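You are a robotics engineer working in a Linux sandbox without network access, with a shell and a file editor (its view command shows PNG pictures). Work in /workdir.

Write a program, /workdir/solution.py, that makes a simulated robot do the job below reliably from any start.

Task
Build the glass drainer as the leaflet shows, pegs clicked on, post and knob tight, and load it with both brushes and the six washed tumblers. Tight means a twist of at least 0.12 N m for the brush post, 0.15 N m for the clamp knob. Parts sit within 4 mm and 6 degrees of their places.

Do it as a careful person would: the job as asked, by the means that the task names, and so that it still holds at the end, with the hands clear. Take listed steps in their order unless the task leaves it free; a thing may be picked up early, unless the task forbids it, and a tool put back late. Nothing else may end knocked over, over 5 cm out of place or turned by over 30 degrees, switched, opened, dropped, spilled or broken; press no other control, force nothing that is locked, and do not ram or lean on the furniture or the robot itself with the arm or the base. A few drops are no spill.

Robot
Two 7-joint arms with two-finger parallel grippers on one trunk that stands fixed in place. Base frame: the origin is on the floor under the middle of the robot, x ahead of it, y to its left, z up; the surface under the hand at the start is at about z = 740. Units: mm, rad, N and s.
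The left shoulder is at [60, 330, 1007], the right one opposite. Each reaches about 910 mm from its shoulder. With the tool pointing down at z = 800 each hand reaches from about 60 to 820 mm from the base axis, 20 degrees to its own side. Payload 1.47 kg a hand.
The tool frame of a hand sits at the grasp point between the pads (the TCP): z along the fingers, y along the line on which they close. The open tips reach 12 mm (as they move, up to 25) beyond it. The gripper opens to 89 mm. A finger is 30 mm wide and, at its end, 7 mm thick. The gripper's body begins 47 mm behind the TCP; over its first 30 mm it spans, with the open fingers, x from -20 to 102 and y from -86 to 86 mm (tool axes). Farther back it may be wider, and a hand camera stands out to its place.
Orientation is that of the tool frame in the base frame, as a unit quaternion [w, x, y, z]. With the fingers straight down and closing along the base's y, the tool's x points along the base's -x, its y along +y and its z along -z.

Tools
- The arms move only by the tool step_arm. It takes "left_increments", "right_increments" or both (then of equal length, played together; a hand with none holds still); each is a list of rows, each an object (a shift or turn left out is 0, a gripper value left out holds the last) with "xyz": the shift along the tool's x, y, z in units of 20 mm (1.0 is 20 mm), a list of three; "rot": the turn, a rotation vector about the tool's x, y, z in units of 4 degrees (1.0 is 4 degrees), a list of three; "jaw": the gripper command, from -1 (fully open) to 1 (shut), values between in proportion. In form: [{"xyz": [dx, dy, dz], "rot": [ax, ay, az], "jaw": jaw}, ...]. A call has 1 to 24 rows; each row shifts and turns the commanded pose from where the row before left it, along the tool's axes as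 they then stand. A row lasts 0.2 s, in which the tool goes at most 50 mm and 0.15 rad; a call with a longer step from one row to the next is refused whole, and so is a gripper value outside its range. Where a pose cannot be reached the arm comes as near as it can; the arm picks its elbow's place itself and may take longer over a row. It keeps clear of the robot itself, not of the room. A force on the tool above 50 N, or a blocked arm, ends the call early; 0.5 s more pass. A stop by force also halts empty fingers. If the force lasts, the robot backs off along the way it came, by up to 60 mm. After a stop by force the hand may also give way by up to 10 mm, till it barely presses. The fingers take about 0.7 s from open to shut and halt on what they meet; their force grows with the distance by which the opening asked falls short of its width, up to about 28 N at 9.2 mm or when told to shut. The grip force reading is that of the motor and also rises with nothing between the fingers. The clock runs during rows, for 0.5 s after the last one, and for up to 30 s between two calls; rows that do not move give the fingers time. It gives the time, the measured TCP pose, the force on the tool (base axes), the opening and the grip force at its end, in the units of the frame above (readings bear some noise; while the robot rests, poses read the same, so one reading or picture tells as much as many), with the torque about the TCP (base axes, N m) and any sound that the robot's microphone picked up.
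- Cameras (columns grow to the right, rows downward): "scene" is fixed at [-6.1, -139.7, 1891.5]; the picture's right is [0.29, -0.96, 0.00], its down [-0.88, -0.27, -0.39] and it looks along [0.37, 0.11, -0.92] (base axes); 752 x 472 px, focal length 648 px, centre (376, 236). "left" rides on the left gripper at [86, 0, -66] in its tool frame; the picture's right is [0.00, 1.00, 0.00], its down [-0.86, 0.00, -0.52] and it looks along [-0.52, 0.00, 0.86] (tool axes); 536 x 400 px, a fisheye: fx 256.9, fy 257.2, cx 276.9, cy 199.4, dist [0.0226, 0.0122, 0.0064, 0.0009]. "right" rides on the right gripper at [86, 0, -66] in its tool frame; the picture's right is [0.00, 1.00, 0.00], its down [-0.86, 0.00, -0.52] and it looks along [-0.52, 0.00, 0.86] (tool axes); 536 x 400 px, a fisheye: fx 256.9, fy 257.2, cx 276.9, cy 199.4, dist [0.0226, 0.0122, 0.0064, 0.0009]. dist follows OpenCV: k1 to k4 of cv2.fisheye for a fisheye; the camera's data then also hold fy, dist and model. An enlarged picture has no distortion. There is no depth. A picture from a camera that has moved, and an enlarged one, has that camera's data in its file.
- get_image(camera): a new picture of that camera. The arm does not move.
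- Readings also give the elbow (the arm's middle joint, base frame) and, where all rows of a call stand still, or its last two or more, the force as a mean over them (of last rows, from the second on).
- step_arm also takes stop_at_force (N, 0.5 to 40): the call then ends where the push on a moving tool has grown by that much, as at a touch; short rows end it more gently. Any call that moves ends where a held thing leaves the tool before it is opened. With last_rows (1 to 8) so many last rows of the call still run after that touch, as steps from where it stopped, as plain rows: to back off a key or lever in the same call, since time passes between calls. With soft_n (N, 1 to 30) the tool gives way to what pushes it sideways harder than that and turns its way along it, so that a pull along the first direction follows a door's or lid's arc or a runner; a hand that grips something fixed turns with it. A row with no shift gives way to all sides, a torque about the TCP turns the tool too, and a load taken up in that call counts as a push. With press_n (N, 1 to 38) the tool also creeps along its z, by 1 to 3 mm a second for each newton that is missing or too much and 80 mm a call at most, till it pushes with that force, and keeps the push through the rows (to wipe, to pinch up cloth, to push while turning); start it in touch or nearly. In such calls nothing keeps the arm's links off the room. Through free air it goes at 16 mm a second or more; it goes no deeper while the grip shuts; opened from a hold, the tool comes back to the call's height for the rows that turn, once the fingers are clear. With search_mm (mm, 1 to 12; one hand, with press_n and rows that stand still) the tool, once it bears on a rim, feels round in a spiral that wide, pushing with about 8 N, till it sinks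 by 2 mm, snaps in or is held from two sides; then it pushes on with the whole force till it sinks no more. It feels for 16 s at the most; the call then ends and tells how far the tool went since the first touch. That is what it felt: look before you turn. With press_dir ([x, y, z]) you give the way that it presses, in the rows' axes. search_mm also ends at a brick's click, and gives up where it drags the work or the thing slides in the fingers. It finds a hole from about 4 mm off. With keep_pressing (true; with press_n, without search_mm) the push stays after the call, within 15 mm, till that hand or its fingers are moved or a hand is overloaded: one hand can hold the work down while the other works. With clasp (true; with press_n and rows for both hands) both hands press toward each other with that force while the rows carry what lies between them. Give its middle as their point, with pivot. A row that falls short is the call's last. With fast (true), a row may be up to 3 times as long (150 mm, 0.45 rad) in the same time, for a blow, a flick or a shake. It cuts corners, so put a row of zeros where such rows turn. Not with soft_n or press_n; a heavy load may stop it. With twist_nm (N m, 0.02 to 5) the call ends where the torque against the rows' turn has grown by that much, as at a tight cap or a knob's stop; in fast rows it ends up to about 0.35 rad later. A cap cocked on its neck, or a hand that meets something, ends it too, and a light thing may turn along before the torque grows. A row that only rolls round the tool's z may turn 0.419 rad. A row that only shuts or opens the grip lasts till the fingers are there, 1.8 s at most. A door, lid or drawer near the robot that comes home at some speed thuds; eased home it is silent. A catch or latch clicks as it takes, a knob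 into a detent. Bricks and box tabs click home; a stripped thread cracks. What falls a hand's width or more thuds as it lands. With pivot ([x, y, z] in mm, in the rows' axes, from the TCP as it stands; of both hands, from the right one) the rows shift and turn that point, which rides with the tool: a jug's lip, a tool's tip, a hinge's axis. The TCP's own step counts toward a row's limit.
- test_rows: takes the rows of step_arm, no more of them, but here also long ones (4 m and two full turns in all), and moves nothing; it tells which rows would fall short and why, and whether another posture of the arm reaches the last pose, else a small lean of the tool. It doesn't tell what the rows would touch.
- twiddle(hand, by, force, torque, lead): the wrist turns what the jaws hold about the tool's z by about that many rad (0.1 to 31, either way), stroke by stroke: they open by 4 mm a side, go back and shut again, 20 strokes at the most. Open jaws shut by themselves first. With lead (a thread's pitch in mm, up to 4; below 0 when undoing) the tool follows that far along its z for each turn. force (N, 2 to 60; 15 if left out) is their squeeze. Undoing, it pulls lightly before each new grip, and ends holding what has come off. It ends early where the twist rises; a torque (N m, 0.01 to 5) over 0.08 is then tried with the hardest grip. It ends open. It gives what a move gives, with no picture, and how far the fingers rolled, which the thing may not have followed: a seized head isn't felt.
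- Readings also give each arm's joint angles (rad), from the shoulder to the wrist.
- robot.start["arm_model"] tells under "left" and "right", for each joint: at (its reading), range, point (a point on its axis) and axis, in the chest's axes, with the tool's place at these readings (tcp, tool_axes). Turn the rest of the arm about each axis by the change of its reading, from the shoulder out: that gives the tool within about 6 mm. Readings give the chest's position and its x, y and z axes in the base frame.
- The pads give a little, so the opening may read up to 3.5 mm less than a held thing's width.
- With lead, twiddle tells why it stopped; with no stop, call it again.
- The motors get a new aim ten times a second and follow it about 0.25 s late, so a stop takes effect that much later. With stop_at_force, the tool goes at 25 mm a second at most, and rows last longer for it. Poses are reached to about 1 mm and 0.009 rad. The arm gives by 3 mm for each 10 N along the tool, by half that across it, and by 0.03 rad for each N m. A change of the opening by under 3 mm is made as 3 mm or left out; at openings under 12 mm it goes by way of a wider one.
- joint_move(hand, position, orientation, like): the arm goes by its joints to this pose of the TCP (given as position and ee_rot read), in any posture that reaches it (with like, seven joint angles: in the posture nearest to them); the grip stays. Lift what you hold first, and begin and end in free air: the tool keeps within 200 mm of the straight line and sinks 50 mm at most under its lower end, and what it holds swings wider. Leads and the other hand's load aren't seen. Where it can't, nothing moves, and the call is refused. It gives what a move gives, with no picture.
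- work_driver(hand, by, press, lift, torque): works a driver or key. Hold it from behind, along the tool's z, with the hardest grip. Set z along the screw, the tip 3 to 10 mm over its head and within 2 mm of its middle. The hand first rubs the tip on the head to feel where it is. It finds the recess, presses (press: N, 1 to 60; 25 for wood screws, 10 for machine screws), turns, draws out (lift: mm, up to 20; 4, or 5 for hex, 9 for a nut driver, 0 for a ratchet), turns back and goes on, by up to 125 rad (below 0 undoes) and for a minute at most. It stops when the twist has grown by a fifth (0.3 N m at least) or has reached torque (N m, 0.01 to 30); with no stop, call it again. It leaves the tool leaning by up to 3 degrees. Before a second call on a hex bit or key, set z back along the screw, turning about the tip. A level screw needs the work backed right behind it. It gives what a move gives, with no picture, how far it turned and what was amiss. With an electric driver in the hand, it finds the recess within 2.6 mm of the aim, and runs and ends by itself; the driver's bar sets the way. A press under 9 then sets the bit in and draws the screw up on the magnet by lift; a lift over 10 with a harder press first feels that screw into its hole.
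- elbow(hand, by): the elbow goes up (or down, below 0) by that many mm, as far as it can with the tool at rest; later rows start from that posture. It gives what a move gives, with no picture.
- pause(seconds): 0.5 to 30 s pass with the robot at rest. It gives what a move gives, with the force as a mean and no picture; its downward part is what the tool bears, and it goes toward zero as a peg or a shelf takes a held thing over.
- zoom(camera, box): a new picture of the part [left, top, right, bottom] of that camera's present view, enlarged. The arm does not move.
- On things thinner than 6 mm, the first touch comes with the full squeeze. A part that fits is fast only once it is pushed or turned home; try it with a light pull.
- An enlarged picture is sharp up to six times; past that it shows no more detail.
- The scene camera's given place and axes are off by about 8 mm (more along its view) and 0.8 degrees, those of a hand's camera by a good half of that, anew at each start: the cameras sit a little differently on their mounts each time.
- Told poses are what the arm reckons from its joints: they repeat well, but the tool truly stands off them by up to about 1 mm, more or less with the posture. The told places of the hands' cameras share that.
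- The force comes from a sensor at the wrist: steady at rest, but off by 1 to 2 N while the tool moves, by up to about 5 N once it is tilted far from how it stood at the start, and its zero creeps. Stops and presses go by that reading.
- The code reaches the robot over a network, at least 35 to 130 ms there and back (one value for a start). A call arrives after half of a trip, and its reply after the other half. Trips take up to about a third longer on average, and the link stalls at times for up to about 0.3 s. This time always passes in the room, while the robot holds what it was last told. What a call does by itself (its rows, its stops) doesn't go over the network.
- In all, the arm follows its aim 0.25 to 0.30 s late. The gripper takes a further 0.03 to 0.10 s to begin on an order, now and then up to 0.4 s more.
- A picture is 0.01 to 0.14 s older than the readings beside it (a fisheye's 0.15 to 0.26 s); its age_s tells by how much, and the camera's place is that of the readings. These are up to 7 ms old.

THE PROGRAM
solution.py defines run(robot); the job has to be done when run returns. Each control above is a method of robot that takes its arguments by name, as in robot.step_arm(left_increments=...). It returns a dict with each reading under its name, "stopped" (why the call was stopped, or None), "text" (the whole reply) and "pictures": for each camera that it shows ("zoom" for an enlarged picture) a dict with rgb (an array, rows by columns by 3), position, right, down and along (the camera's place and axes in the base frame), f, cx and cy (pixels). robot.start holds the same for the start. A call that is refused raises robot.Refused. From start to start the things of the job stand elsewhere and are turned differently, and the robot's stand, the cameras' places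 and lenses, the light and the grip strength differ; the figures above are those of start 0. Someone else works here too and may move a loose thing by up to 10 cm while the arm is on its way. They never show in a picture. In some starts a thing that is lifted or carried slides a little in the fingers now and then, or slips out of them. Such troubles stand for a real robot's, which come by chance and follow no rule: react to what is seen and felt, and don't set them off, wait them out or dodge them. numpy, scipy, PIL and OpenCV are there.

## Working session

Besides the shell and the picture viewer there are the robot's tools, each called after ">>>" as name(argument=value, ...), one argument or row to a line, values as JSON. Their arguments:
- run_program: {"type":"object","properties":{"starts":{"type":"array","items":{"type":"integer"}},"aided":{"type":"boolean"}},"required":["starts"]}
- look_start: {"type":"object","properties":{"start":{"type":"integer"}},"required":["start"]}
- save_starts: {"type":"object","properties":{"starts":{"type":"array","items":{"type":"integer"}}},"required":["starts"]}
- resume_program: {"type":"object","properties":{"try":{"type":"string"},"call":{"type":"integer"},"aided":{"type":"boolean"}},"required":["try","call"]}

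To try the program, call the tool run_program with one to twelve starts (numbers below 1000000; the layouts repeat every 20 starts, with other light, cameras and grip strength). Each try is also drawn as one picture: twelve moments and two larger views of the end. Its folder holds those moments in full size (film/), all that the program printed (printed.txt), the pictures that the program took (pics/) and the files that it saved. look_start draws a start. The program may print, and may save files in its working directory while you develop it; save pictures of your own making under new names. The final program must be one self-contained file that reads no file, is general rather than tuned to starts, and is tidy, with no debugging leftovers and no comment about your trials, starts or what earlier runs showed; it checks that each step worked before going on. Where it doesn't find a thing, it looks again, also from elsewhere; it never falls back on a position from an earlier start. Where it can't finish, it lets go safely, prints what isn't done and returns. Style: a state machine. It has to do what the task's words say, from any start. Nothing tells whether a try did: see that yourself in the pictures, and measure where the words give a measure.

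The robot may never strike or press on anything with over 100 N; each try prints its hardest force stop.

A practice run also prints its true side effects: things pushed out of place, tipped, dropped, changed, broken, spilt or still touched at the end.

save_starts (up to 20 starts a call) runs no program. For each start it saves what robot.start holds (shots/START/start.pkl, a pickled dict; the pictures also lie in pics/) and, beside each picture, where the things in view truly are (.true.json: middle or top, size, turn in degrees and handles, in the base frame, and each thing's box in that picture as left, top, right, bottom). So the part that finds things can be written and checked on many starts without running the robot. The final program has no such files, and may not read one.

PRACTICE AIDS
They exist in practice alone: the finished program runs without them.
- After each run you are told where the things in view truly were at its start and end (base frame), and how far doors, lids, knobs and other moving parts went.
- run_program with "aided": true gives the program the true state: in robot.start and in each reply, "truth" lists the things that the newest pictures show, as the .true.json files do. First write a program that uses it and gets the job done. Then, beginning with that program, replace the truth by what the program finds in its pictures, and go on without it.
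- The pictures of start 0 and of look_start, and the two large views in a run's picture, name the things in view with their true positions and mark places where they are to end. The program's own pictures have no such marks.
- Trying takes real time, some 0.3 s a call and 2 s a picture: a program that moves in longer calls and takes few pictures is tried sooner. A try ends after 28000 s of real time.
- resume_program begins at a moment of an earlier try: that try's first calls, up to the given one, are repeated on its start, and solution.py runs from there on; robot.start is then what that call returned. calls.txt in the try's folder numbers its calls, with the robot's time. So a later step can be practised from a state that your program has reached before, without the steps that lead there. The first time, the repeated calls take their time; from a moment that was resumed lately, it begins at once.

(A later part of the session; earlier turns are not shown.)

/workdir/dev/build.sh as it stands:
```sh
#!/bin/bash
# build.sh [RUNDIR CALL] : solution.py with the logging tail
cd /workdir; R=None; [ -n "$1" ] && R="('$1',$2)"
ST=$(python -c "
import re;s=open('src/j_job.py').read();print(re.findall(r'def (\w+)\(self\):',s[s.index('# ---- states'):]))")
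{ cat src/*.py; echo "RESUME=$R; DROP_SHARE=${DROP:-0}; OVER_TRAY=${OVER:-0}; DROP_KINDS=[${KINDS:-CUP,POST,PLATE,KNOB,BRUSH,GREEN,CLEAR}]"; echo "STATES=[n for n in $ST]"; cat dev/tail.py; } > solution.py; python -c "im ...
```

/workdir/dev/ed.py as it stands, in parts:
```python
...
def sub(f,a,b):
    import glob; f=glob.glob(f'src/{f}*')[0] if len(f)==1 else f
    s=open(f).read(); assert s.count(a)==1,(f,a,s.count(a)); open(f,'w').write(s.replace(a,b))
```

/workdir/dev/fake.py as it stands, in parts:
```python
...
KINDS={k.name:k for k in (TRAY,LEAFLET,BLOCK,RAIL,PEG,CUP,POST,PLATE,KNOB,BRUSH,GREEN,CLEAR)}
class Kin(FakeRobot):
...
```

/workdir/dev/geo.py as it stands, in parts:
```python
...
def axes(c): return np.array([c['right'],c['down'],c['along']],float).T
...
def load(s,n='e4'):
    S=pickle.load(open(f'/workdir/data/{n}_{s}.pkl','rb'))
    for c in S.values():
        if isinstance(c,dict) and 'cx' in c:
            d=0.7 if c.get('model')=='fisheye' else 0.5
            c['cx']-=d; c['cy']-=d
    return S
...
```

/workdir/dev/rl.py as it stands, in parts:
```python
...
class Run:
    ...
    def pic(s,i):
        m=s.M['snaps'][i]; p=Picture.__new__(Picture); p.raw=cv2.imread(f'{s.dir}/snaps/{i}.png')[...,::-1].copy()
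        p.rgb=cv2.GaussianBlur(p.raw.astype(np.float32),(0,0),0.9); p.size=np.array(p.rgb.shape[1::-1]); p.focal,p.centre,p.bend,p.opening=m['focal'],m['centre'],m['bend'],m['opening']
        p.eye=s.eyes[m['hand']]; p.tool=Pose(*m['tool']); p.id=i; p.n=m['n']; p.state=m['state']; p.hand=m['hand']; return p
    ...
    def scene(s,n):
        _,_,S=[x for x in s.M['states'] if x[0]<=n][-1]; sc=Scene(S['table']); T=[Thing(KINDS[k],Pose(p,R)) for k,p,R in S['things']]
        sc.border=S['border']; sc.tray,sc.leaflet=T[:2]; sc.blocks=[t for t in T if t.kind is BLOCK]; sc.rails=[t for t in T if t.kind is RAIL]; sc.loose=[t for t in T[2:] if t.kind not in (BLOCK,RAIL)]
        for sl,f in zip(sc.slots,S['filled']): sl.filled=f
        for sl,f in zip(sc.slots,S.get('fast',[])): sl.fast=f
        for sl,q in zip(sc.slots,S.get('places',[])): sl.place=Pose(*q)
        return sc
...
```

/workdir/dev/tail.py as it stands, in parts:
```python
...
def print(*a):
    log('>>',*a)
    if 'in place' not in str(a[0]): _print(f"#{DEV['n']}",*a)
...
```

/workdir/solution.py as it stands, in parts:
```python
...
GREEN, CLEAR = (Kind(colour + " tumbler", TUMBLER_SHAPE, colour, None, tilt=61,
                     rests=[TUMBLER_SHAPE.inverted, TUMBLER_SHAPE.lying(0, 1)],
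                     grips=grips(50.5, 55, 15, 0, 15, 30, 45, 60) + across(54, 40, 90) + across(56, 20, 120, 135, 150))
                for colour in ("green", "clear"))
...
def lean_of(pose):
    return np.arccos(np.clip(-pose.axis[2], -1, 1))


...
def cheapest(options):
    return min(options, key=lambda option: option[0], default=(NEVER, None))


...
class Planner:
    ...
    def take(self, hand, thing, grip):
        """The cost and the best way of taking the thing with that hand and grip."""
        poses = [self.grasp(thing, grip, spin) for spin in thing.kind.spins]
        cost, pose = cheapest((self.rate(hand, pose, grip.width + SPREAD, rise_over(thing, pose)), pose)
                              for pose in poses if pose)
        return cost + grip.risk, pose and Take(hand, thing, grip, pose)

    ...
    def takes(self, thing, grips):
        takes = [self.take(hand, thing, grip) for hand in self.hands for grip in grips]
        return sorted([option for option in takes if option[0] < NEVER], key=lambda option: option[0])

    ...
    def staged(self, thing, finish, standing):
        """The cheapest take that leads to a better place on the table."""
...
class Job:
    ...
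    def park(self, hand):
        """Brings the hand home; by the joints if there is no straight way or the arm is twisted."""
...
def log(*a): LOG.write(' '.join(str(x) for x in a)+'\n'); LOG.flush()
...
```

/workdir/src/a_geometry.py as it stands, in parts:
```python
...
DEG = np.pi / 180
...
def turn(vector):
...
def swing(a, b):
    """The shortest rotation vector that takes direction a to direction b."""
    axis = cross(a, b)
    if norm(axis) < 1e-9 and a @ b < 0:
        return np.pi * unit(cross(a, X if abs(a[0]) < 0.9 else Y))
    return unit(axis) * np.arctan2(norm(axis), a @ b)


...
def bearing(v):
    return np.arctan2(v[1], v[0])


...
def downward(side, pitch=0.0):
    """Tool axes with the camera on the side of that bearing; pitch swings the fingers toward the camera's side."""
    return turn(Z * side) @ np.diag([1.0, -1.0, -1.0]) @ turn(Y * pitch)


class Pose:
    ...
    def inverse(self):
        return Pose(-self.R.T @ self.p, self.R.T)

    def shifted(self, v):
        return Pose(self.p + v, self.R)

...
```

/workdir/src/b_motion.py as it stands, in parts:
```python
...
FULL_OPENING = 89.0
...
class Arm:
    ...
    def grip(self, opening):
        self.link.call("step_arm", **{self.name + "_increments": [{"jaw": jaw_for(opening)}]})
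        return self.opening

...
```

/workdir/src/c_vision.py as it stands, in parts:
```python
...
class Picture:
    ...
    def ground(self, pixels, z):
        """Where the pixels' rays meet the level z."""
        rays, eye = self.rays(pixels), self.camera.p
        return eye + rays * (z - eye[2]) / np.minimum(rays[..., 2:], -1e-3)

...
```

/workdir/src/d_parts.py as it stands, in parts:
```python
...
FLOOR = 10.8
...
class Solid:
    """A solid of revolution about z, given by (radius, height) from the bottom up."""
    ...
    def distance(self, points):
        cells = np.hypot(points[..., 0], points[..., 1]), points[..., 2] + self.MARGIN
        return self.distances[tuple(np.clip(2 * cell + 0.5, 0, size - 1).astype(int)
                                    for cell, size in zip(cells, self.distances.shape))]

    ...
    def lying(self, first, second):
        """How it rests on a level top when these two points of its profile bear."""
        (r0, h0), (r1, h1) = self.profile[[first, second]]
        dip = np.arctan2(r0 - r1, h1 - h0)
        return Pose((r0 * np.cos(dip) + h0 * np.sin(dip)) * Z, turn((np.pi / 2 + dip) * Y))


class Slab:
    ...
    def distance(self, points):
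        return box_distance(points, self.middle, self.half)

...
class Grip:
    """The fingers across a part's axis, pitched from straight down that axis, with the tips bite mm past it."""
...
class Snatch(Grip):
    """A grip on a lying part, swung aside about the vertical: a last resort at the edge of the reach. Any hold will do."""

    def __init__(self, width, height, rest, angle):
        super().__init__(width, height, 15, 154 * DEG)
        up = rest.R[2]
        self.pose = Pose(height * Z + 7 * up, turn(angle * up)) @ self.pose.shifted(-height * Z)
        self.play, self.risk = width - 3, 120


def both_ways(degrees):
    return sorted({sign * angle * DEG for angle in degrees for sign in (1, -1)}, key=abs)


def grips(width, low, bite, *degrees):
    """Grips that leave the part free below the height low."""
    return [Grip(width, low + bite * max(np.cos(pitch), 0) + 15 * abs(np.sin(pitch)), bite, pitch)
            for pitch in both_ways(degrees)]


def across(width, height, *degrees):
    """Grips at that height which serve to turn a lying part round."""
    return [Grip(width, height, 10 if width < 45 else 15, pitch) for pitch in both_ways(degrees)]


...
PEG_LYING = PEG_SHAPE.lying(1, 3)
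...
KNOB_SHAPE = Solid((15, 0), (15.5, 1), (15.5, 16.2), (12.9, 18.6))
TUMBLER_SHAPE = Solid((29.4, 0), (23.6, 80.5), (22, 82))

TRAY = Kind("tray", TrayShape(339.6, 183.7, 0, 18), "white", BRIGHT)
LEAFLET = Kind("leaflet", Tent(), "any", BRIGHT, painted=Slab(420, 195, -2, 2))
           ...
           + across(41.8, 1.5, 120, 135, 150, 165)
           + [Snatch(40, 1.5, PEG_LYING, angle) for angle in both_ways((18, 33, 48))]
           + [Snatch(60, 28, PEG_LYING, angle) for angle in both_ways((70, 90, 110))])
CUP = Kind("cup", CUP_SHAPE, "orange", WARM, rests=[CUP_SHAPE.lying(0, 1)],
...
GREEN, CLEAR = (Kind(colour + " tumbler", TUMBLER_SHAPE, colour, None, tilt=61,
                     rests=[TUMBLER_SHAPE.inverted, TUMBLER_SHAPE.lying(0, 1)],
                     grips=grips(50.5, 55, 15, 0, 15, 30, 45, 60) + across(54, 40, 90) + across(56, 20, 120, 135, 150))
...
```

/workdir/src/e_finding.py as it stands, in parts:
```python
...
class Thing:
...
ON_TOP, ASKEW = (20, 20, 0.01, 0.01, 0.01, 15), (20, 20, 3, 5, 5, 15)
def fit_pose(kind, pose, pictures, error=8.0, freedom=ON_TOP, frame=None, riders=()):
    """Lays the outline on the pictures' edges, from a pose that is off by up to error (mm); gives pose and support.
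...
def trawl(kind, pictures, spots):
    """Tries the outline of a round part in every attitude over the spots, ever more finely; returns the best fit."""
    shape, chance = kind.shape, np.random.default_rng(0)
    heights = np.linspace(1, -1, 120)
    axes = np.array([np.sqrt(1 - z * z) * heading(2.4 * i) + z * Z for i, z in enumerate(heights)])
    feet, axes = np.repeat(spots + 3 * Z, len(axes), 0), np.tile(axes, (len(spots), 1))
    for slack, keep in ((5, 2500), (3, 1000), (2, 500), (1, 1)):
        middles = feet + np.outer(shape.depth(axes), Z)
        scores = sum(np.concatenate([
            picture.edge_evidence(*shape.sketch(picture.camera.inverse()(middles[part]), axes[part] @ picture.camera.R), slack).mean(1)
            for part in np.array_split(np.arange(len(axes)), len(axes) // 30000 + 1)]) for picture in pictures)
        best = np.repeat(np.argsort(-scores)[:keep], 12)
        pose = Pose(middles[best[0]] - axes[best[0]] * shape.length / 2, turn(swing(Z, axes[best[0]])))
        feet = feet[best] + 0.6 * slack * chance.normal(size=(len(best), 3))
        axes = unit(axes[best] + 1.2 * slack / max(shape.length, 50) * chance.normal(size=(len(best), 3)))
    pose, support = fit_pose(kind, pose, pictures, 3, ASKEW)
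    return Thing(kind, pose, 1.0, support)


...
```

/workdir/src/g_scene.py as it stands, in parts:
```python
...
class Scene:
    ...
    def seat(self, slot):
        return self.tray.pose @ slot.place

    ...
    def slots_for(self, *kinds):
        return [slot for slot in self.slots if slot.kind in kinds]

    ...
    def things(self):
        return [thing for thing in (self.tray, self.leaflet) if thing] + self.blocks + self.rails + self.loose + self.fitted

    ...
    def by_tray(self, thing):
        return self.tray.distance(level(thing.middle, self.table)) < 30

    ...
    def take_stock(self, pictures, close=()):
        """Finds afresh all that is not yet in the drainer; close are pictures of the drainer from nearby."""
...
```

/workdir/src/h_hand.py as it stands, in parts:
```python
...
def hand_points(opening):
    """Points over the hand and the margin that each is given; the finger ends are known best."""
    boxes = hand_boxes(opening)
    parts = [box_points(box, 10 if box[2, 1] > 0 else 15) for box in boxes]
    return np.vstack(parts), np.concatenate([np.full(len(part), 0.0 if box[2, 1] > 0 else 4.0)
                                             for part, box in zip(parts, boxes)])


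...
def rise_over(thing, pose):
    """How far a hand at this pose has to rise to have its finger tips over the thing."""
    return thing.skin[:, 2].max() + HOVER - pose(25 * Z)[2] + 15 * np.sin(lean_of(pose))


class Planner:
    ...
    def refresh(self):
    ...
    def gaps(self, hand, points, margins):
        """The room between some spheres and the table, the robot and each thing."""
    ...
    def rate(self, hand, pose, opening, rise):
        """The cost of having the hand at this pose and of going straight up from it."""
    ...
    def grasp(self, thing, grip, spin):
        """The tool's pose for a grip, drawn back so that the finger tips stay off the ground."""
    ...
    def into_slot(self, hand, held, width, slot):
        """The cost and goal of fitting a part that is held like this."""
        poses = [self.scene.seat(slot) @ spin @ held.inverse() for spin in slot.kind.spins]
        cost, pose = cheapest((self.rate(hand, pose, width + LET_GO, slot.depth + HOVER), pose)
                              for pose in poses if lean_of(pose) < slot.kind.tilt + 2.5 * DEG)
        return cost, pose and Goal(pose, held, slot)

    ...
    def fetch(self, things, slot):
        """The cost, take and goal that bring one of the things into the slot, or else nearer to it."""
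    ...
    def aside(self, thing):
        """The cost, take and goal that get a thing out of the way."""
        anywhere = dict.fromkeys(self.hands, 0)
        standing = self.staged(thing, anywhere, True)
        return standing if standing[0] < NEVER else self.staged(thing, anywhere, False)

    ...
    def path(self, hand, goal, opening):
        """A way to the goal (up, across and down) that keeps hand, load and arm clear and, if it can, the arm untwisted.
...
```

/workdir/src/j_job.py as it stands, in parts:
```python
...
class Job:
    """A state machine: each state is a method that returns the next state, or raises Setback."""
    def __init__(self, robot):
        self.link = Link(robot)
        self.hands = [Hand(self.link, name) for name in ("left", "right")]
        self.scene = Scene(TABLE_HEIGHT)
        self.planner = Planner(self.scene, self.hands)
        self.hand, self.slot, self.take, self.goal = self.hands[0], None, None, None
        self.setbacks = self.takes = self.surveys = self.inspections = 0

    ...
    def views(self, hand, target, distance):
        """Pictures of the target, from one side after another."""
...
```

```bash
cd /workdir; cat src/c_vision.py; cat dev/s2.py dev/ed.py
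```

```text
# --------------------------------------------------------------------------- pictures and outline fitting

BRIGHT = np.ones((1, 3)) / 3
DARK = -BRIGHT
DARK_OR_GREY = np.vstack([DARK, [1, 0, -0.72]])
WARM = np.array([[0.5, 0, -0.6]])
EDGE_DIRECTIONS = 8


def tip_reach(opening):
    """How far the finger tips stand beyond the TCP; they move on links of 55 mm."""
    return np.sqrt(55.0 ** 2 - (opening / 2 - 9) ** 2) - 29.9


def hand_boxes(opening):
    """The hand as boxes in the tool frame: ranges of x, y and z."""
    half, tip = opening / 2, tip_reach(opening)
    knuckle = 52 + 0.78 * half
    finger = [((-16, 16), (half, half + 7), (tip - 40, tip)),
              ((-8, 8), (half, half + 14), (tip - 40, tip - 9)),
              ((-15, 15), (half + 1, half + 20), (tip - 50, tip - 35)),
              ((-10, 10), (half + 8, knuckle), (tip - 72, tip - 47)),
              ((-10, 10), (40, knuckle), (-88, tip - 62))]
    body = [((-24, 24), (-50, 50), (-75, -46)), ((-36, 36), (-50, 50), (-150, -75)), ((-46, 46), (-46, 46), (-200, -150)),
            ((-58, -30), (-22, 22), (-114, -76)), ((30, 80), (-6, 6), (-126, -80)), ((70, 108), (-13, 13), (-98, -60))]
    return np.array(finger + [(x, (-y[1], -y[0]), z) for x, y, z in finger] + body, float)


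def box_points(box, spacing):
    """Points over the faces of a box."""
    steps = [np.linspace(low, high, 2 + int((high - low) / spacing)) for low, high in box]
    points = np.stack(np.meshgrid(*steps), -1).reshape(-1, 3)
    return points[np.any((points == box[:, 0]) | (points == box[:, 1]), axis=1)]


def ramp(values, start, end):
    return np.clip((values - start) / (end - start), 0, 1).astype(np.float32)


def shades(rgb):
    """Warmth, greenness and lightness, all as logarithms so that the exposure drops out."""
    red, green, blue = np.moveaxis(np.log(rgb + 6), -1, 0)
    return red - blue, green - (red + blue) / 2, (red + green + blue) / 3


def cover(mask, pixels):
    cv2.fillConvexPoly(mask, cv2.convexHull(np.clip(pixels, -3000, 3000).astype(np.int32)), 1)


def camera_pose(data):
    u, _, v = np.linalg.svd(np.array([data["right"], data["down"], data["along"]], float).T)
    return Pose(data["position"], u @ v)


class Eye:
    """A hand camera: where it is told to sit on the hand, and where it has been found to sit."""

    def __init__(self, data, tool):
        self.told = self.mount = tool.inverse() @ camera_pose(data)
        self.table = None

    def learn_table(self, picture):
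        """The table is the bluest large area; its colour gives this camera's cast."""
        warm, green, _ = shades(picture.rgb[picture.rgb.mean(2) > 45])
        middle = np.percentile(warm, 10)
        for _ in range(3):
            near = np.abs(warm - middle) < 0.08
            middle = np.median(warm[near])
        self.table = middle, np.median(green[near])

    def corrected(self, x):
        return Pose(self.told.p + x[:3], self.told.R @ turn(x[3:6] * DEG))


class Picture:
    def __init__(self, data, eye, position, opening):
        self.rgb = cv2.GaussianBlur(np.asarray(data["rgb"], np.float32), (0, 0), 0.9)
        self.size = np.array(self.rgb.shape[1::-1])
        self.focal = np.array([data["f"], data.get("fy", data["f"])])
        self.centre = np.array([data["cx"], data["cy"]]) - 0.5
        self.bend = np.r_[1, data["dist"]][::-1] if data.get("model") == "fisheye" else None
        self.eye, self.opening = eye, opening
        self.tool = Pose(position, camera_pose(data).R @ eye.told.R.T)

    @property
    def camera(self):
        return self.tool @ self.eye.mount

    def project(self, q):
        """Pixels of points in the camera's frame."""
        if self.bend is None:
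            return self.centre + self.focal * q[..., :2] / np.maximum(q[..., 2:], 1e-3)
        aside = np.hypot(q[..., :1], q[..., 1:2]) + 1e-9
        angle = np.arctan2(aside, q[..., 2:])
        return self.centre + self.focal * q[..., :2] * (angle / aside * np.polyval(self.bend, angle ** 2))

    def pixels(self, points):
        return self.project(self.camera.inverse()(points))

    def rays(self, pixels):
        q = (np.asarray(pixels, float) - self.centre) / self.focal
        if self.bend is not None:
            angle = bent = np.linalg.norm(q, axis=-1, keepdims=True)
            for _ in range(6):
                angle = bent / np.polyval(self.bend, angle ** 2)
            q = unit(q) * np.tan(np.minimum(angle, 1.55))
        return unit(np.concatenate([q, np.ones_like(q[..., :1])], -1)) @ self.camera.R.T

    def ground(self, pixels, z):
        """Where the pixels' rays meet the level z."""
        rays, eye = self.rays(pixels), self.camera.p
        return eye + rays * (z - eye[2]) / np.minimum(rays[..., 2:], -1e-3)

    def inside(self, pixels, border=0.0):
        return np.all((pixels >= border) & (pixels <= self.size - 1 - border), axis=-1)

    @cached_property
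    def hidden(self):
        """Where the own hand or the lens's border hides the scene."""
        mask = np.zeros(self.rgb.shape[:2], np.uint8)
        for box in hand_boxes(self.opening)[:11]:
            cover(mask, self.project(self.eye.mount.inverse()(box_points(box, 12))))
        if self.bend is not None:
            rows, columns = np.indices(mask.shape)
            mask |= np.hypot(columns - self.centre[0], rows - self.centre[1]) > 268
        return cv2.dilate(mask, np.ones((7, 7), np.uint8)).astype(np.float32)

    def without(self, things, border=0):
        """The same picture with these things, and so many pixels round them, left out."""
        twin, mask = copy.copy(self), np.zeros_like(self.hidden)
        for thing in things:
            points = self.camera.inverse()(thing.skin)
            if np.any(points[:, 2] > 0):
                cover(mask, self.project(points[points[:, 2] > 0]))
        twin.hidden = np.maximum(self.hidden, cv2.dilate(mask, np.ones((2 * border + 1,) * 2)))
        return twin

    @cached_property
    def colours(self):
        """For each kind of surface, how much each pixel looks like it."""
        warm, green, light = shades(self.rgb)
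        warm, green = warm - self.eye.table[0], green - self.eye.table[1]
        table = ramp(warm, 0.1, 0.05) * (1 - self.hidden)
        usual = (table * light).sum() / table.sum() if table.sum() > 500 else np.log(85.0)
        nearby = [cv2.blur(image, (91, 91)) for image in (table * (light - usual), table)]
        light = light - usual - nearby[0] / (nearby[1] + 0.02)
        thing, grey = ramp(warm, 0.06, 0.16), ramp(warm, 0.8, 0.6) * ramp(green, 0.2, 0.1)
        return {"table": table,
                "any": thing,
                "black": thing * grey * ramp(light, -0.1, -0.3),
                "dull": thing * grey * ramp(light, 0.3, 0.15),
                "white": ramp(warm, 0.2, 0.3) * grey * ramp(light, 0.2, 0.35),
                "orange": ramp(warm, 0.8, 1.1) * ramp(green, -0.35, -0.22),
                "wood": ramp(warm, 0.6, 0.8) * ramp(green, -0.35, -0.22),
                "red": ramp(warm, 0.6, 0.9) * ramp(green, -0.22, -0.35),
                "green": thing * ramp(green, 0.1, 0.25),
                "clear": ramp(warm, 0.04, 0.1) * grey * ramp(light, -0.35, -0.2) * ramp(light, 0.55, 0.4)}

    @cached_property
    def edge_maps(self):
        """For each of some directions, how clearly an edge runs that way through each pixel."""
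        down, right = np.gradient(np.log(self.rgb + 20), axis=(0, 1))
        return [ramp((np.abs(c * down - s * right) - np.abs(c * right + s * down)).max(-1), 0.012, 0.035) * (1 - self.hidden)
                for c, s, _ in map(heading, np.arange(EDGE_DIRECTIONS) * np.pi / EDGE_DIRECTIONS)]

    def edge_evidence(self, points, tangents, slack):
        """How much more than elsewhere an edge runs along each tangent within slack (mm); all in the camera's frame."""
        width = 2 * round(slack * self.focal[0] / norm(points[:, 0].mean(0))) + 1
        maps = [cv2.dilate(edges, np.ones((width, width))) for edges in self.edge_maps]
        maps = np.array([edges - 0.7 * cv2.blur(edges, (31, 31)) for edges in maps]) * (1 - self.hidden)
        pixels = self.project(points)
        right, down = np.moveaxis(self.project(points + tangents) - pixels, -1, 0)
        direction = np.round(np.arctan2(down, right) * EDGE_DIRECTIONS / np.pi).astype(int) % EDGE_DIRECTIONS
        columns, rows = np.moveaxis(np.clip(pixels + 0.5, 0, self.size - 1).astype(int), -1, 0)
        return maps[direction, rows, columns] * self.inside(pixels)

    def edges(self, pixels, normals, reach, tint):
        """Along each normal: offset and strength of the best step from a tinted inside to the outside."""
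        steps = np.arange(-reach - 1, reach + 1.01, 0.5)
        colours = sample(self.rgb, pixels[:, None] + normals[:, None] * steps[:, None])
        change, steps = colours[:, :-2] - colours[:, 2:], steps[1:-1]
        strength = edge_strength(change, tint)
        peak = np.zeros_like(strength, bool)
        peak[:, 1:-1] = (strength[:, 1:-1] >= strength[:, :-2]) & (strength[:, 1:-1] > strength[:, 2:])
        best = np.argmax((peak * strength * np.exp(-0.5 * (steps / reach) ** 2))[:, 1:-1], axis=1) + 1
        rows = np.arange(len(best))
        before, at, after = (strength[rows, best + i] for i in (-1, 0, 1))
        offsets = steps[best] + 0.25 * np.clip((before - after) / np.minimum(before - 2 * at + after, -1e-6), -1, 1)
        return offsets, at * peak[rows, best]


def edge_strength(change, tint):
    return np.linalg.norm(change, axis=-1) / 2 if tint is None else (change @ tint.T).max(-1, initial=0)


def sample(image, pixels):
    if not pixels.size:
        return np.zeros(pixels.shape[:-1] + image.shape[2:])
    grid = np.clip(pixels, -5, 5000).astype(np.float32).reshape(len(pixels), -1, 2)
    values = cv2.remap(image, grid, None, cv2.INTER_LINEAR, borderMode=cv2.BORDER_REPLICATE)
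    return values.reshape(pixels.shape[:-1] + image.shape[2:])


def segments(*parts):
    """Points and tangents on straight edges, each given as start, end and number of points."""
    points = [np.add(a, np.outer((np.arange(n) + 0.5) / n, np.subtract(b, a))) for a, b, n in parts]
    tangents = [np.tile(unit(np.subtract(b, a)), (n, 1)) for a, b, n in parts]
    return np.vstack(points), np.vstack(tangents)


def rectangle(length, width, z, spacing):
    corners = np.array([[1, 1, 0], [-1, 1, 0], [-1, -1, 0], [1, -1, 0]]) * [length / 2, width / 2, 0] + z * Z
    sides = zip(corners, np.roll(corners, -1, axis=0))
    return segments(*[(a + 2 * unit(b - a), b - 2 * unit(b - a), int(norm(b - a) / spacing)) for a, b in sides])


def circle(centre, radius, count=36):
    """Anticlockwise seen from above; a radius below 0 gives the edge of a hole."""
    angles = 2 * np.pi * (np.arange(count) + 0.5) / count
    spokes = np.outer(np.cos(angles), X) + np.outer(np.sin(angles), Y)
    return centre + abs(radius) * spokes, np.sign(radius) * spokes[:, [1, 0, 2]] * [-1, 1, 0]


def joined(*outlines):
    return tuple(np.concatenate(part) for part in zip(*outlines))


def finger_outline(opening):
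    points, tangents = segments(((7.4, 13.9, -25), (7.4, 13.9, -11), 5), ((15.6, 6.9, -10), (15.6, 6.9, -4), 4),
                                ((13.6, 6.2, 0), (13.6, 2.8, 0), 5), ((10, 0, -1), (-10, 0, -1), 8),
                                ((-15, 0, -6), (-15, 0, -32), 10))
    points = points + [0, opening / 2, tip_reach(opening)]
    return joined((points, tangents), (points * [1, -1, 1], tangents * [-1, 1, -1]))


class Sight:
    """One thing in one picture.

    place(x) gives the thing's pose in the camera's frame for the unknowns x; outline(eye) gives the points and
    tangents of its edges as seen from eye, in its own frame, with the thing on the left of each tangent.
    """

    def __init__(self, picture, place, outline, tint, hidden=None):
        self.picture, self.place, self.outline, self.tint, self.hidden = picture, place, outline, tint, hidden

    def trace(self, x, border):
        """The outline's points that are in view, with their pixels and outward normals."""
        pose = self.place(x)
        points, tangents = self.outline(pose.inverse().p)
        pixels = self.picture.project(pose(points))
        along = unit(self.picture.project(pose(points + 0.01 * tangents)) - pixels)
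        seen = self.picture.inside(pixels, border) & (pose(points)[:, 2] > 10)
        if self.hidden is not None:
            seen &= sample(self.hidden, pixels) < 0.01
        return points[seen], pixels[seen], np.c_[-along[:, 1], along[:, 0]][seen]

    def contrast(self, x, shifts):
        """How much edge lies under the outline when the thing is shifted (camera's axes)."""
        points, _, normals = self.trace(x, 4)
        pixels = self.picture.project(self.place(x)(points) + shifts[:, None])
        change = sample(self.picture.rgb, pixels - normals) - sample(self.picture.rgb, pixels + normals)
        return np.minimum(edge_strength(change, self.tint), 10).sum(1)

    def match(self, x, reach):
        """Looks for the edges near x; returns their weights and a function for the misses (px) at any x."""
        points, pixels, normals = self.trace(x, reach + 2)
        if not len(points):
            return np.zeros(0), lambda x: np.zeros(0)
        offsets, strength = self.picture.edges(pixels, normals, reach, self.tint)
        found = (pixels * normals).sum(1) + offsets
        weights = np.clip((strength - 1) / 3, 0, 1)
        return weights, lambda x: (self.picture.project(self.place(x)(points)) * normals).sum(1) - found

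    def support(self, x, within=1.2):
        """The share of the outline that lies on an edge."""
        weights, misses = self.match(x, 2 * within)
        return float(np.mean((weights > 0.25) & (np.abs(misses(x)) < within))) if len(weights) > 5 else 0.0


def fit(x, sights, reaches, spread, expected=None):
    """Moves the unknowns x until the outlines lie on edges; spread tells how far each may be from expected."""
    x = np.array(x, float)
    expected = x.copy() if expected is None else np.asarray(expected, float)
    stiffness = (1.5 / np.asarray(spread, float)) ** 2 * np.ones(len(x))
    for reach in reaches:
        weights, functions = zip(*[sight.match(x, reach) for sight in sights])
        weights = np.concatenate(weights)
        misses = [np.concatenate([function(x + step) for function in functions])
                  for step in np.vstack([np.zeros(len(x)), 1e-3 * np.eye(len(x))])]
        J, step = (np.array(misses[1:]) - misses[0]).T / 1e-3, np.zeros(len(x))
        for scale in np.geomspace(reach, max(0.5, reach / 6), 8):
            weighted = J.T * weights / (1 + ((misses[0] + J @ step) / scale) ** 2)
            step = -np.linalg.solve(weighted @ J + np.diag(stiffness), weighted @ misses[0] + stiffness * (x - expected))
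        x += step
    return x
from rl import *
import time,fake
ims=[]
for r in sys.argv[1:]:
    R=Run(r)
    if r=='030': sc=R.scene(709); P=[R.pic(i) for i in range(42,50)]; C=[R.pic(i) for i in (50,51)]
    else: sc=R.scene(9999); P=[R.pic(i) for i in R.M['data']]; P,C=P[:8],P[8:]
    t0=time.time(); sc.take_stock(P); print(r,'survey finds',len(sc.loose),'of',sc.wanted.total(),end='; ')
    sc.take_stock(P,C); print('scour',len(sc.loose),f'{time.time()-t0:.0f}s')
    rb=fake.Kin(2); J=Job(rb); J.scene=J.planner.scene=sc; J.planner.refresh()
    for t in sc.loose:
        if sc.by_tray(t) or not t.upright:
            slot=[s for s in sc.slots_for(t.kind) if not s.filled][0]; c,*o=J.planner.fetch([t],slot)
            print('   ',t.kind.name,sc.tray.pose.inverse()(t.middle).round(),'tilt',round(np.arccos(t.pose.axis[2])/DEG),f'{t.score:.2f} {t.support:.2f}','cost',round(min(c,9999)),c<NEVER and (o[0].hand.name,round(o[0].grip.pitch/DEG),round(lean_of(o[0].pose)/DEG),bool(o[1].slot)),flush=True)
    ims.append(over(C[0],sc.loose,1.5)[:495,90:750])
save('/workdir/tmp/a.png',tile(ims,2 if len(ims)<5 else 3))
import os; os.chdir('/workdir')
def sub(f,a,b):
    import glob; f=glob.glob(f'src/{f}*')[0] if len(f)==1 else f
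    s=open(f).read(); assert s.count(a)==1,(f,a,s.count(a)); open(f,'w').write(s.replace(a,b))
```

```bash
cd /workdir/dev; cat rl.py; cat lib.py | head -40; cat xs.py; (time python s2.py 032 033) 2>&1 | tail -20
```

```text
from lib import *
from t2 import over
KINDS={k.name:k for k in (TRAY,LEAFLET,BLOCK,RAIL,PEG,CUP,POST,PLATE,KNOB,BRUSH,GREEN,CLEAR)}
class Run:
    def __init__(s,pat):
        s.dir=sorted(glob.glob('/workdir/runs/'+pat+'*'))[-1]; s.M=pickle.load(open(s.dir+'/meta.pkl','rb')); s.eyes={}
        for h,e in s.M['eyes'].items():
            E=Eye.__new__(Eye); E.told,E.mount,E.table=Pose(*e[:2]),Pose(*e[2:4]),e[4]; s.eyes[h]=E
    def pic(s,i):
        m=s.M['snaps'][i]; p=Picture.__new__(Picture); p.raw=cv2.imread(f'{s.dir}/snaps/{i}.png')[...,::-1].copy()
        p.rgb=cv2.GaussianBlur(p.raw.astype(np.float32),(0,0),0.9); p.size=np.array(p.rgb.shape[1::-1]); p.focal,p.centre,p.bend,p.opening=m['focal'],m['centre'],m['bend'],m['opening']
        p.eye=s.eyes[m['hand']]; p.tool=Pose(*m['tool']); p.id=i; p.n=m['n']; p.state=m['state']; p.hand=m['hand']; return p
    def fit(s,i):
        f=s.M['fits'][i]; return KINDS[f['kind']],Pose(*f['pose']),Pose(*f['out']),[s.pic(j) for j in f['pics']],f
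    def show(s,i,k=1.5):
        kind,a,b,P,f=s.fit(i); im=over(P[0],[Thing(kind,b)],k); cv2.putText(im,f"{i} {kind.name} {f['state']} {f['sup']:.2f}",(5,15),0,0.5,(255,255,255),1); return im
    def scene(s,n):
        _,_,S=[x for x in s.M['states'] if x[0]<=n][-1]; sc=Scene(S['table']); T=[Thing(KINDS[k],Pose(p,R)) for k,p,R in S['things']]
        sc.border=S['border']; sc.tray,sc.leaflet=T[:2]; sc.blocks=[t for t in T if t.kind is BLOCK]; sc.rails=[t for t in T if t.kind is RAIL]; sc.loose=[t for t in T[2:] if t.kind not in (BLOCK,RAIL)]
        for sl,f in zip(sc.slots,S['filled']): sl.filled=f
        for sl,f in zip(sc.slots,S.get('fast',[])): sl.fast=f
        for sl,q in zip(sc.slots,S.get('places',[])): sl.place=Pose(*q)
        return sc
if __name__=='__main__':
    R=Run(sys.argv[1]); ims=[R.show(int(i),1.2) for i in sys.argv[2:]]; save('/workdir/tmp/a.png',tile(ims,min(3,int(np.ceil(len(ims)**0.5)))))
import glob,pickle,sys,os
for f in sorted(glob.glob('/workdir/src/*.py')): exec(compile(open(f).read(),f,'exec'))
np.set_printoptions(precision=2, suppress=True, linewidth=170)
class FakeRobot:
    class Refused(Exception): pass
    def __init__(s,n): s.start=pickle.load(open(f'/workdir/shots/{n%20}/start.pkl','rb'))
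from geo import tile,save,bright
def pics(s,n='e4'):
    S=pickle.load(open(f'/workdir/data/{n}_{s}.pkl','rb')); link=Link(FakeRobot(s)); out={}
    eyes={h:Eye(link.robot.start['pictures'][h],Arm(link,h).pose) for h in('left','right')}
    for k,c in S.items():
        if isinstance(c,dict) and 'hand' in c:
            h=c['hand']; out[k]=Picture(c,eyes[h],c['read'][h+'_position'],c['read'][h+'_width']); out[k].raw=c['rgb']; out[k].hand=h; out[k].read=c['read']
    for h in eyes: eyes[h].learn_table(next(p for p in out.values() if p.hand==h))
    return out,eyes
def show(sights,x,k=1,g=0.7,im=None):
    if not isinstance(sights,list): sights=[sights]
    p=sights[0].picture
    if im is None: im=bright(cv2.resize(getattr(p,'raw',p.rgb),None,fx=k,fy=k,interpolation=cv2.INTER_CUBIC).clip(0,255),g)
    for s in sights:
        _,px,n=s.trace(x,0)
        for u,v in zip((px+0.5)*k-0.5,n):
            cv2.line(im,tuple((u*8).astype(int)),tuple(((u+v*3)*8).astype(int)),(255,255,0),1,cv2.LINE_AA,3)
    return im
def cpics(s,n='e4'):
    P,E=pics(s,n); r=pickle.load(open('/workdir/dev/cal4.pkl','rb'))
    for h in E: E[h].mount=Pose(*r[s,h][2:])
    return P,E,Pose(*r[s,'left'][:2])
def tri(obs):
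    A=np.zeros((3,3)); b=np.zeros(3); L=[]
    for p,uv in obs:
        d=p.rays(np.array(uv,float)); M=np.eye(3)-np.outer(d,d); A+=M; b+=M@p.camera.p; L.append((M,p.camera.p))
    x=np.linalg.solve(A,b); return x,[round(norm(M@(x-c)),1) for M,c in L]

def EXPERIMENT(J):
    rng=np.random.default_rng(); sc=J.scene; spots=[]; J.planner.spoilt.clear()
    for kind in XKINDS:
        slots=sc.slots_for(kind); free=[s for s in slots if not s.filled]
        if any(t.kind is kind for t in sc.loose): J.slot=free[0]
        else:
            J.slot=[s for s in slots if s.filled][0]; J.slot.filled=False; sc.loose.append(Thing(kind,sc.seat(J.slot)))
        J.planner.refresh(); things=[t for t in sc.loose if t.kind is kind]
        c,take=cheapest(o for t in things for o in J.planner.takes(t,kind.grips[:3])[:1])
        if take.hand is not J.hand: J.park(J.hand)
        J.hand=h=take.hand; J.take=take
        if J.approach()!=J.pick or J.pick()!=J.carry: continue
        for _ in range(200):
            u=np.array([rng.uniform(-160,XMAX),rng.uniform(-75,75),0])
            if all(norm(u-v)>75 for v in spots): break
        spots.append(u); p=sc.tray.pose(u); low=h.carried.skin[:,2].min()-h.aim.p[2]
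        h.move(h.aim.at_height(sc.table+230-low)); d=heading(rng.uniform(0,6.3))
        poses,_,_=h.route(h.aim,h.joints,Pose(level(p-25*d,h.aim.p[2]),downward(0))); h.go(poses)
        z=sc.table+(165 if u[0]>60 and sc.slots[8].filled else 92)-low; h.move(h.aim.at_height(z))
        h.play(line(h.aim,h.aim.shifted(50*d),step=17,ease=False),h.load_width+14); h.load=None; h.move(h.aim.shifted(100*Z)); log('dropped',kind.name,u)
    n0=len(META['snaps']); DEV['state']='scour'; P=J.look_round()+list(J.drainer_views(sc.tray.pose.p)); META['states'].append((DEV['n'],'data',_scene(J))); META['data']=[p.id for p in P]; META['dropped']=[k.name for k in XKINDS]
    return None
032 survey finds 6 of 6; scour 6 43s
    clear tumbler [-170.  -33.   55.] tilt 5 1.00 0.75 cost 19 ('left', 0, 5, True)
    clear tumbler [-48. -40.  52.] tilt 1 1.00 0.83 cost 15 ('left', 0, 1, True)
    clear tumbler [-5. 24. 39.] tilt 93 1.00 0.72 cost 9999 False
033 survey finds 5 of 6; scour 6 26s
    green tumbler [-85.   1.  52.] tilt 0 0.63 0.85 cost 64 ('left', 0, 0, True)
    green tumbler [-123.   47.   52.] tilt 0 0.53 0.74 cost 45 ('left', 0, 0, True)
    clear tumbler [ 72. -14.  40.] tilt 93 1.00 0.81 cost 9999 False

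real	1m15.381s
user	1m13.504s
sys	0m2.046s
```

View /workdir/tmp/a.png

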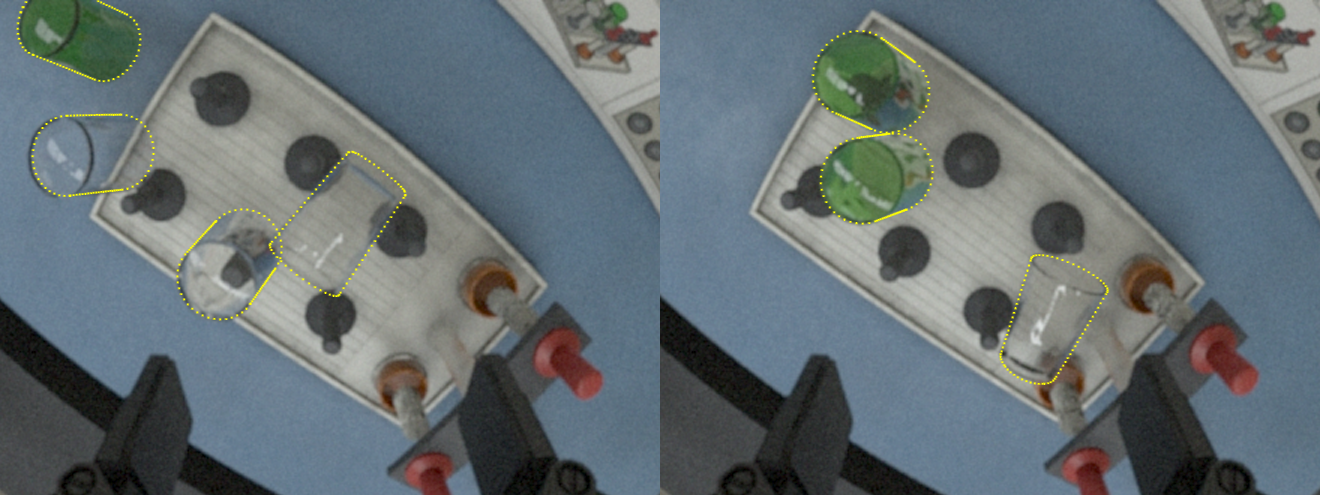

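```bash
cd /workdir/dev; python - <<'E'
from ed import sub
sub('d','''    def __init__(self, width, height, bite, pitch):
        R = downward(0, pitch)
        self.width, self.bite, self.pitch, self.play, self.risk = width, bite, pitch, 3.5, 0
''','''    def __init__(self, width, height, bite, pitch, spread=SPREAD):
        R = downward(0, pitch)
        self.width, self.bite, self.pitch, self.opening = width, bite, pitch, width + spread
        self.play, self.risk = 3.5, 0
''')
sub('d','''    """Grips at that height which serve to turn a lying part round."""
    return [Grip(width, height, 10 if width < 45 else 15, pitch) for pitch in both_ways(degrees)]''','''    """Grips at that height which serve to turn a lying part round, or to get it out of a corner."""
    return [Grip(width, height, 10 if width < 45 else 15, pitch, LET_GO) for pitch in both_ways(degrees)]''')
sub('d','''THREAD = np.array([124.7, 0, FLOOR])
''','''THREAD = np.array([124.7, 0, FLOOR])
SPREAD, LET_GO = 22.0, 14.0
''')
sub('d','''                     grips=grips(50.5, 55, 15, 0, 15, 30, 45, 60) + across(54, 40, 90) + across(56, 20, 120, 135, 150))''',
'''                     grips=grips(50.5, 55, 15, 0, 15, 30, 45, 60) + across(56, 20, 120, 135, 150)
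                     + [grip for height in range(12, 80, 10) for grip in across(60 - height / 7, height, 75, 90)])''')
sub('h','''SPREAD, LET_GO = 22.0, 14.0
''','')
sub('h','''        self.opening = grip.width + SPREAD
''','''        self.opening = grip.opening
''')
sub('h','for width in (grip.width, grip.width + SPREAD))','for width in (grip.width, grip.opening))')
sub('h','self.rate(hand, pose, grip.width + SPREAD, rise_over(thing, pose))','self.rate(hand, pose, grip.opening, rise_over(thing, pose))')
sub('h','''        loose, self.crowded = self.scene.loose, []
        for thing in loose:
            if self.scene.ground(thing.middle) > self.scene.table:
                yield self.fetch([thing], slot) if thing.kind is slot.kind else self.aside(thing)
''','''        loose, in_the_way, self.crowded = self.scene.loose, self.scene.obstacles(slot), []
        for thing in loose:
            if thing in in_the_way or self.scene.ground(thing.middle) > self.scene.table:
                fits = thing.kind is slot.kind and in_the_way in ([], [thing])
                yield self.fetch([thing], slot) if fits else self.aside(thing)
        if in_the_way:
            return
''')
sub('h','''        goal = self.into_slot(hand, held, width, slot)[1] if fit and hand.load.kind is slot.kind else None
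''','''        fit = fit and hand.load.kind is slot.kind and not self.scene.obstacles(slot)
        goal = self.into_slot(hand, held, width, slot)[1] if fit else None
''')
sub('g','''    def inset(self, points):''','''    def obstacles(self, slot):
        """The loose things that take up some of the slot's room."""
        part = Thing(slot.kind, self.seat(slot))
        return [thing for thing in self.loose if part.distance(thing.skin).min() < 1]

    def inset(self, points):''')
sub('j','''        """Looks for a part that is not where it was, in the neighbourhood first."""''','''        """Looks for a part that is not where it was; out on the table, in its neighbourhood first."""''')
sub('j','''islice(self.views(self.hand, thing.middle, 300), 2):''','''islice(self.views(self.hand, thing.middle, 300), 0 if scene.by_tray(thing) else 2):''')
E
grep -n "hand.load_width + SPREAD\|take.opening\|\.opening" ../src/j_job.py | head -20; (time python s2.py 031 032 033 034) 2>&1 | tail -22
```

```text
41:            hand.go(self.planner.path(hand, goal, max(opening or 0, hand.opening)), opening)
166:        self.travel(hand, take.pose.shifted(rise_over(thing, take.pose) * Z), take.opening)
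182:            hand.grip(take.opening)
186:        hand.load, hand.load_width = Thing(thing.kind, hand.pose.inverse() @ thing.pose), hand.opening
223:        self.let_go(hand.load_width + SPREAD, thing)
031 survey finds 6 of 6; scour 6 38s
    clear tumbler [ 181. -213.   27.] tilt 94 0.54 0.77 cost 194 ('left', -60, 37, True)
    clear tumbler [-128.  -44.   53.] tilt 0 1.00 0.81 cost 34 ('left', 0, 0, True)
    clear tumbler [-95.   4.  52.] tilt 2 1.00 0.86 cost 49 ('left', 0, 2, True)
032 survey finds 6 of 6; scour 6 40s
    clear tumbler [-170.  -33.   55.] tilt 5 1.00 0.75 cost 19 ('left', 0, 5, True)
    clear tumbler [-48. -40.  52.] tilt 1 1.00 0.83 cost 15 ('left', 0, 1, True)
    clear tumbler [-5. 24. 39.] tilt 93 1.00 0.72 cost 9999 False
033 survey finds 5 of 6; scour 6 24s
    green tumbler [-85.   1.  52.] tilt 0 0.63 0.85 cost 64 ('left', 0, 0, True)
    green tumbler [-123.   47.   52.] tilt 0 0.53 0.74 cost 45 ('left', 0, 0, True)
    clear tumbler [ 72. -14.  40.] tilt 93 1.00 0.81 cost 9999 False
034 survey finds 8 of 8; scour 8 14s
    brush [-35. -75.  73.] tilt 0 0.77 0.79 cost 38 ('right', 0, 0, True)
    brush [76. 58. 72.] tilt 0 0.77 0.71 cost 41 ('right', 0, 0, True)

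real	2m4.770s
user	2m2.752s
sys	0m2.151s
```

```bash
cd /workdir/dev; cat > s3.py <<'E'
from rl import *
import fake
for r in ('032','033'):
    R=Run(r); f=f'/workdir/data/sc{r}.pkl'
    sc=R.scene(9999)
    if not os.path.exists(f):
        P=[R.pic(i) for i in R.M['data']]; sc.take_stock(P[:8],P[8:]); pickle.dump([(t.kind.name,t.pose.p,t.pose.R) for t in sc.loose],open(f,'wb'))
    sc.loose=[Thing(KINDS[k],Pose(p,Q)) for k,p,Q in pickle.load(open(f,'rb'))]
    J=Job(fake.Kin(2)); J.scene=J.planner.scene=sc; pl=J.planner; pl.refresh()
    t=[t for t in sc.loose if not t.upright][0]; print(r,sc.tray.pose.inverse()(t.pose.p),sc.tray.pose.R.T@t.pose.axis)
    out=[]
    for g in t.kind.grips:
        for sp in t.kind.spins:
            pose=pl.grasp(t,g,sp)
            if pose:
                pts,m=hand_points(round(g.opening)); G=pl.gaps(J.hands[0],pose(pts),m); i=G.argmin()
                out.append((G[i],round(g.pitch/DEG),round(g.pose.p[2]),round(pose.R[2,1],2),pl.things[i].kind.name if i<len(pl.things) else i,[pl.rate(h,pose,g.opening,rise_over(t,pose)) for h in J.hands]))
    for o in sorted(out,key=lambda o:-o[0])[:8]: print('  ',o)
    slot=[s for s in sc.slots_for(t.kind) if not s.filled][0]; print(pl.fetch([t],slot)[0],pl.aside(t)[0])
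E
python s3.py
```

```text
032 [ -4.55 -16.72  41.26] [-0.01  1.   -0.05]
   (np.float64(0.924428900898052), -90, 32, np.float64(-0.12), 'peg', [inf, inf])
   (np.float64(0.924428900898052), 90, 32, np.float64(0.12), 'peg', [inf, inf])
   (np.float64(0.7071067811865476), -90, 32, np.float64(0.14), 'peg', [inf, inf])
   (np.float64(0.7071067811865476), 90, 32, np.float64(-0.14), 'peg', [inf, inf])
   (np.float64(0.5), -90, 22, np.float64(0.14), 'clear tumbler', [inf, inf])
   (np.float64(0.5), 90, 22, np.float64(-0.14), 'clear tumbler', [inf, inf])
   (np.float64(-1.5), 75, 24, np.float64(-0.14), 'clear tumbler', [inf, inf])
   (np.float64(-1.5), -75, 24, np.float64(0.14), 'clear tumbler', [inf, inf])
inf inf
033 [58.18 24.59 42.35] [ 0.33 -0.94 -0.06]
   (np.float64(-4.295011333699796), -90, 12, np.float64(0.13), 'plate', [inf, inf])
   (np.float64(-4.295011333699796), 90, 12, np.float64(-0.13), 'plate', [inf, inf])
   (np.float64(-7.5), -90, 62, np.float64(0.13), 'post', [inf, inf])
   (np.float64(-7.5), 90, 62, np.float64(-0.13), 'post', [inf, inf])
   (np.float64(-8.0), 75, 64, np.float64(0.14), 'brush', [inf, inf])
   (np.float64(-8.0), -75, 64, np.float64(-0.14), 'brush', [inf, inf])
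   (np.float64(-9.0), -90, 12, np.float64(-0.14), 'knob', [inf, inf])
   (np.float64(-9.0), 90, 12, np.float64(0.14), 'knob', [inf, inf])
inf inf
```

```bash
cd /workdir/dev; python - <<'E'
from ed import sub
sub('d','''    """A grip on a lying part, swung aside about the vertical: a last resort at the edge of the reach. Any hold will do."""

    def __init__(self, width, height, rest, angle):
        super().__init__(width, height, 15, 154 * DEG)
        up = rest.R[2]
        self.pose = Pose(height * Z + 7 * up, turn(angle * up)) @ self.pose.shifted(-height * Z)''','''    """A last resort for a lying part: a grip that is lifted and swung about the vertical. Any hold will do."""

    def __init__(self, width, height, pitch, rest, lift, angle):
        super().__init__(width, height, 15, pitch * DEG)
        up = rest.R[2]
        self.pose = Pose(height * Z + lift * up, turn(angle * up)) @ self.pose.shifted(-height * Z)''')
sub('d','Snatch(40, 1.5, PEG_LYING, angle)','Snatch(40, 1.5, 154, PEG_LYING, 7, angle)')
sub('d','Snatch(60, 28, PEG_LYING, angle)','Snatch(60, 28, 154, PEG_LYING, 7, angle)')
sub('d','self.width, self.bite, self.pitch, self.opening = width, bite, pitch, width + spread','self.width, self.bite, self.pitch, self.opening = width, bite, pitch, min(width + spread, FULL_OPENING)')
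sub('d','else 15, pitch, LET_GO) for','else 15, pitch, 12) for')
sub('d','''TUMBLER_SHAPE = Solid((29.4, 0), (23.6, 80.5), (22, 82))
''','''TUMBLER_SHAPE = Solid((29.4, 0), (23.6, 80.5), (22, 82))
TUMBLER_LYING = TUMBLER_SHAPE.lying(0, 1)
''')
sub('d','rests=[TUMBLER_SHAPE.inverted, TUMBLER_SHAPE.lying(0, 1)]','rests=[TUMBLER_SHAPE.inverted, TUMBLER_LYING]')
sub('d','''for grip in across(60 - height / 7, height, 75, 90)])''','''for grip in across(60 - height / 7, height, 75, 90)]
                     + [Snatch(82, 40.5, 92, TUMBLER_LYING, 18, angle) for angle in both_ways([90])])''')
sub('e','''        best = np.repeat(np.argsort(-scores)[:keep], 12)
        pose = Pose(middles[best[0]] - axes[best[0]] * shape.length / 2, turn(swing(Z, axes[best[0]])))
''','''        best = np.repeat(np.argsort(-scores)[:keep], 12)
        middle, axis = middles[best[0]], axes[best[0]]
''')
sub('e','''    pose, support = fit_pose(kind, pose, pictures, 3, ASKEW)
''','''    pose = Pose(middle - axis * shape.length / 2, turn(bearing(axis) * Z) @ turn(np.arccos(axis[2]) * Y))
    pose, support = fit_pose(kind, pose, pictures, 3, ASKEW)
''')
E
rm ../data/sc03*.pkl; python s3.py
```

```text
032 [ -4.48 -16.15  40.4 ] [-0.02  1.   -0.02]
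   (np.float64(2.0), -90, 22, np.float64(0.26), 'clear tumbler', [np.float64(157.23691086132973), np.float64(185.49420309614297)])
   (np.float64(2.0), 90, 22, np.float64(-0.26), 'clear tumbler', [np.float64(154.32247880343542), np.float64(156.5507295599962)])
   (np.float64(2.0), 92, 39, np.float64(0.05), 'clear tumbler', [np.float64(76.27301367986313), np.float64(76.35537467006414)])
   (np.float64(0.5), -90, 32, np.float64(-0.0), 'peg', [inf, inf])
   (np.float64(0.5), 90, 32, np.float64(0.0), 'peg', [inf, inf])
   (np.float64(0.0), 92, 39, np.float64(0.05), 'clear tumbler', [inf, inf])
   (np.float64(-0.7071067811865476), 75, 24, np.float64(-0.26), 'clear tumbler', [inf, inf])
   (np.float64(-0.7071067811865476), -75, 24, np.float64(0.26), 'clear tumbler', [inf, inf])
233.74472403677098 203.74472403677098
033 [58.2  24.56 42.54] [ 0.33 -0.94 -0.07]
   (np.float64(-1.5), 92, 39, np.float64(-0.0), 'peg', [inf, inf])
   (np.float64(-2.0), 92, 39, np.float64(-0.0), 'peg', [inf, inf])
   (np.float64(-2.0), 92, 39, np.float64(-0.02), 'peg', [inf, inf])
   (np.float64(-4.5), 92, 39, np.float64(0.0), 'peg', [inf, inf])
   (np.float64(-5.5), 135, 15, np.float64(-0.26), 'brush', [inf, inf])
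   (np.float64(-5.5), -135, 15, np.float64(0.26), 'brush', [inf, inf])
   (np.float64(-5.5), 150, 14, np.float64(-0.26), 'brush', [inf, inf])
   (np.float64(-6.947258290789474), -90, 12, np.float64(0.26), 'plate', [inf, inf])
inf inf
```

```bash
cd /workdir; cat > dev/xe.py <<'E'

def EXPERIMENT(J):
    sc=J.scene; pl=J.planner; J.slot=sc.slots_for(CLEAR)[0]
    def do(c,take,goal):
        log('exp',c,take.grip.pitch/DEG,lean_of(take.pose)/DEG)
        if take.hand is not J.hand: J.park(J.hand)
        J.hand,J.take,J.goal=take.hand,take,goal; s=J.approach
        while s!=J.choose: s=s()
    keep=CLEAR.grips; pl.refresh(); anywhere=dict.fromkeys(J.hands,0)
    CLEAR.grips=keep[:9]
    do(*cheapest(pl.staged(t,anywhere,False) for t in sc.loose if t.kind is CLEAR))
    t=sc.loose[-1]; pl.refresh(); takes=pl.takes
    CLEAR.grips=keep; pl.takes=lambda th,g: takes(th,keep[-2:])
    o=pl.staged(t,anywhere,False); pl.takes=takes; do(*o)
    return J.choose
E
DROP=1 OVER=1 KINDS=GREEN,CLEAR,CLEAR,CLEAR bash dev/build.sh 026_start42 529; cat dev/xe.py >> solution.py; echo "MOST_SETBACKS=5" >> solution.py
```

```text
(no output)
```

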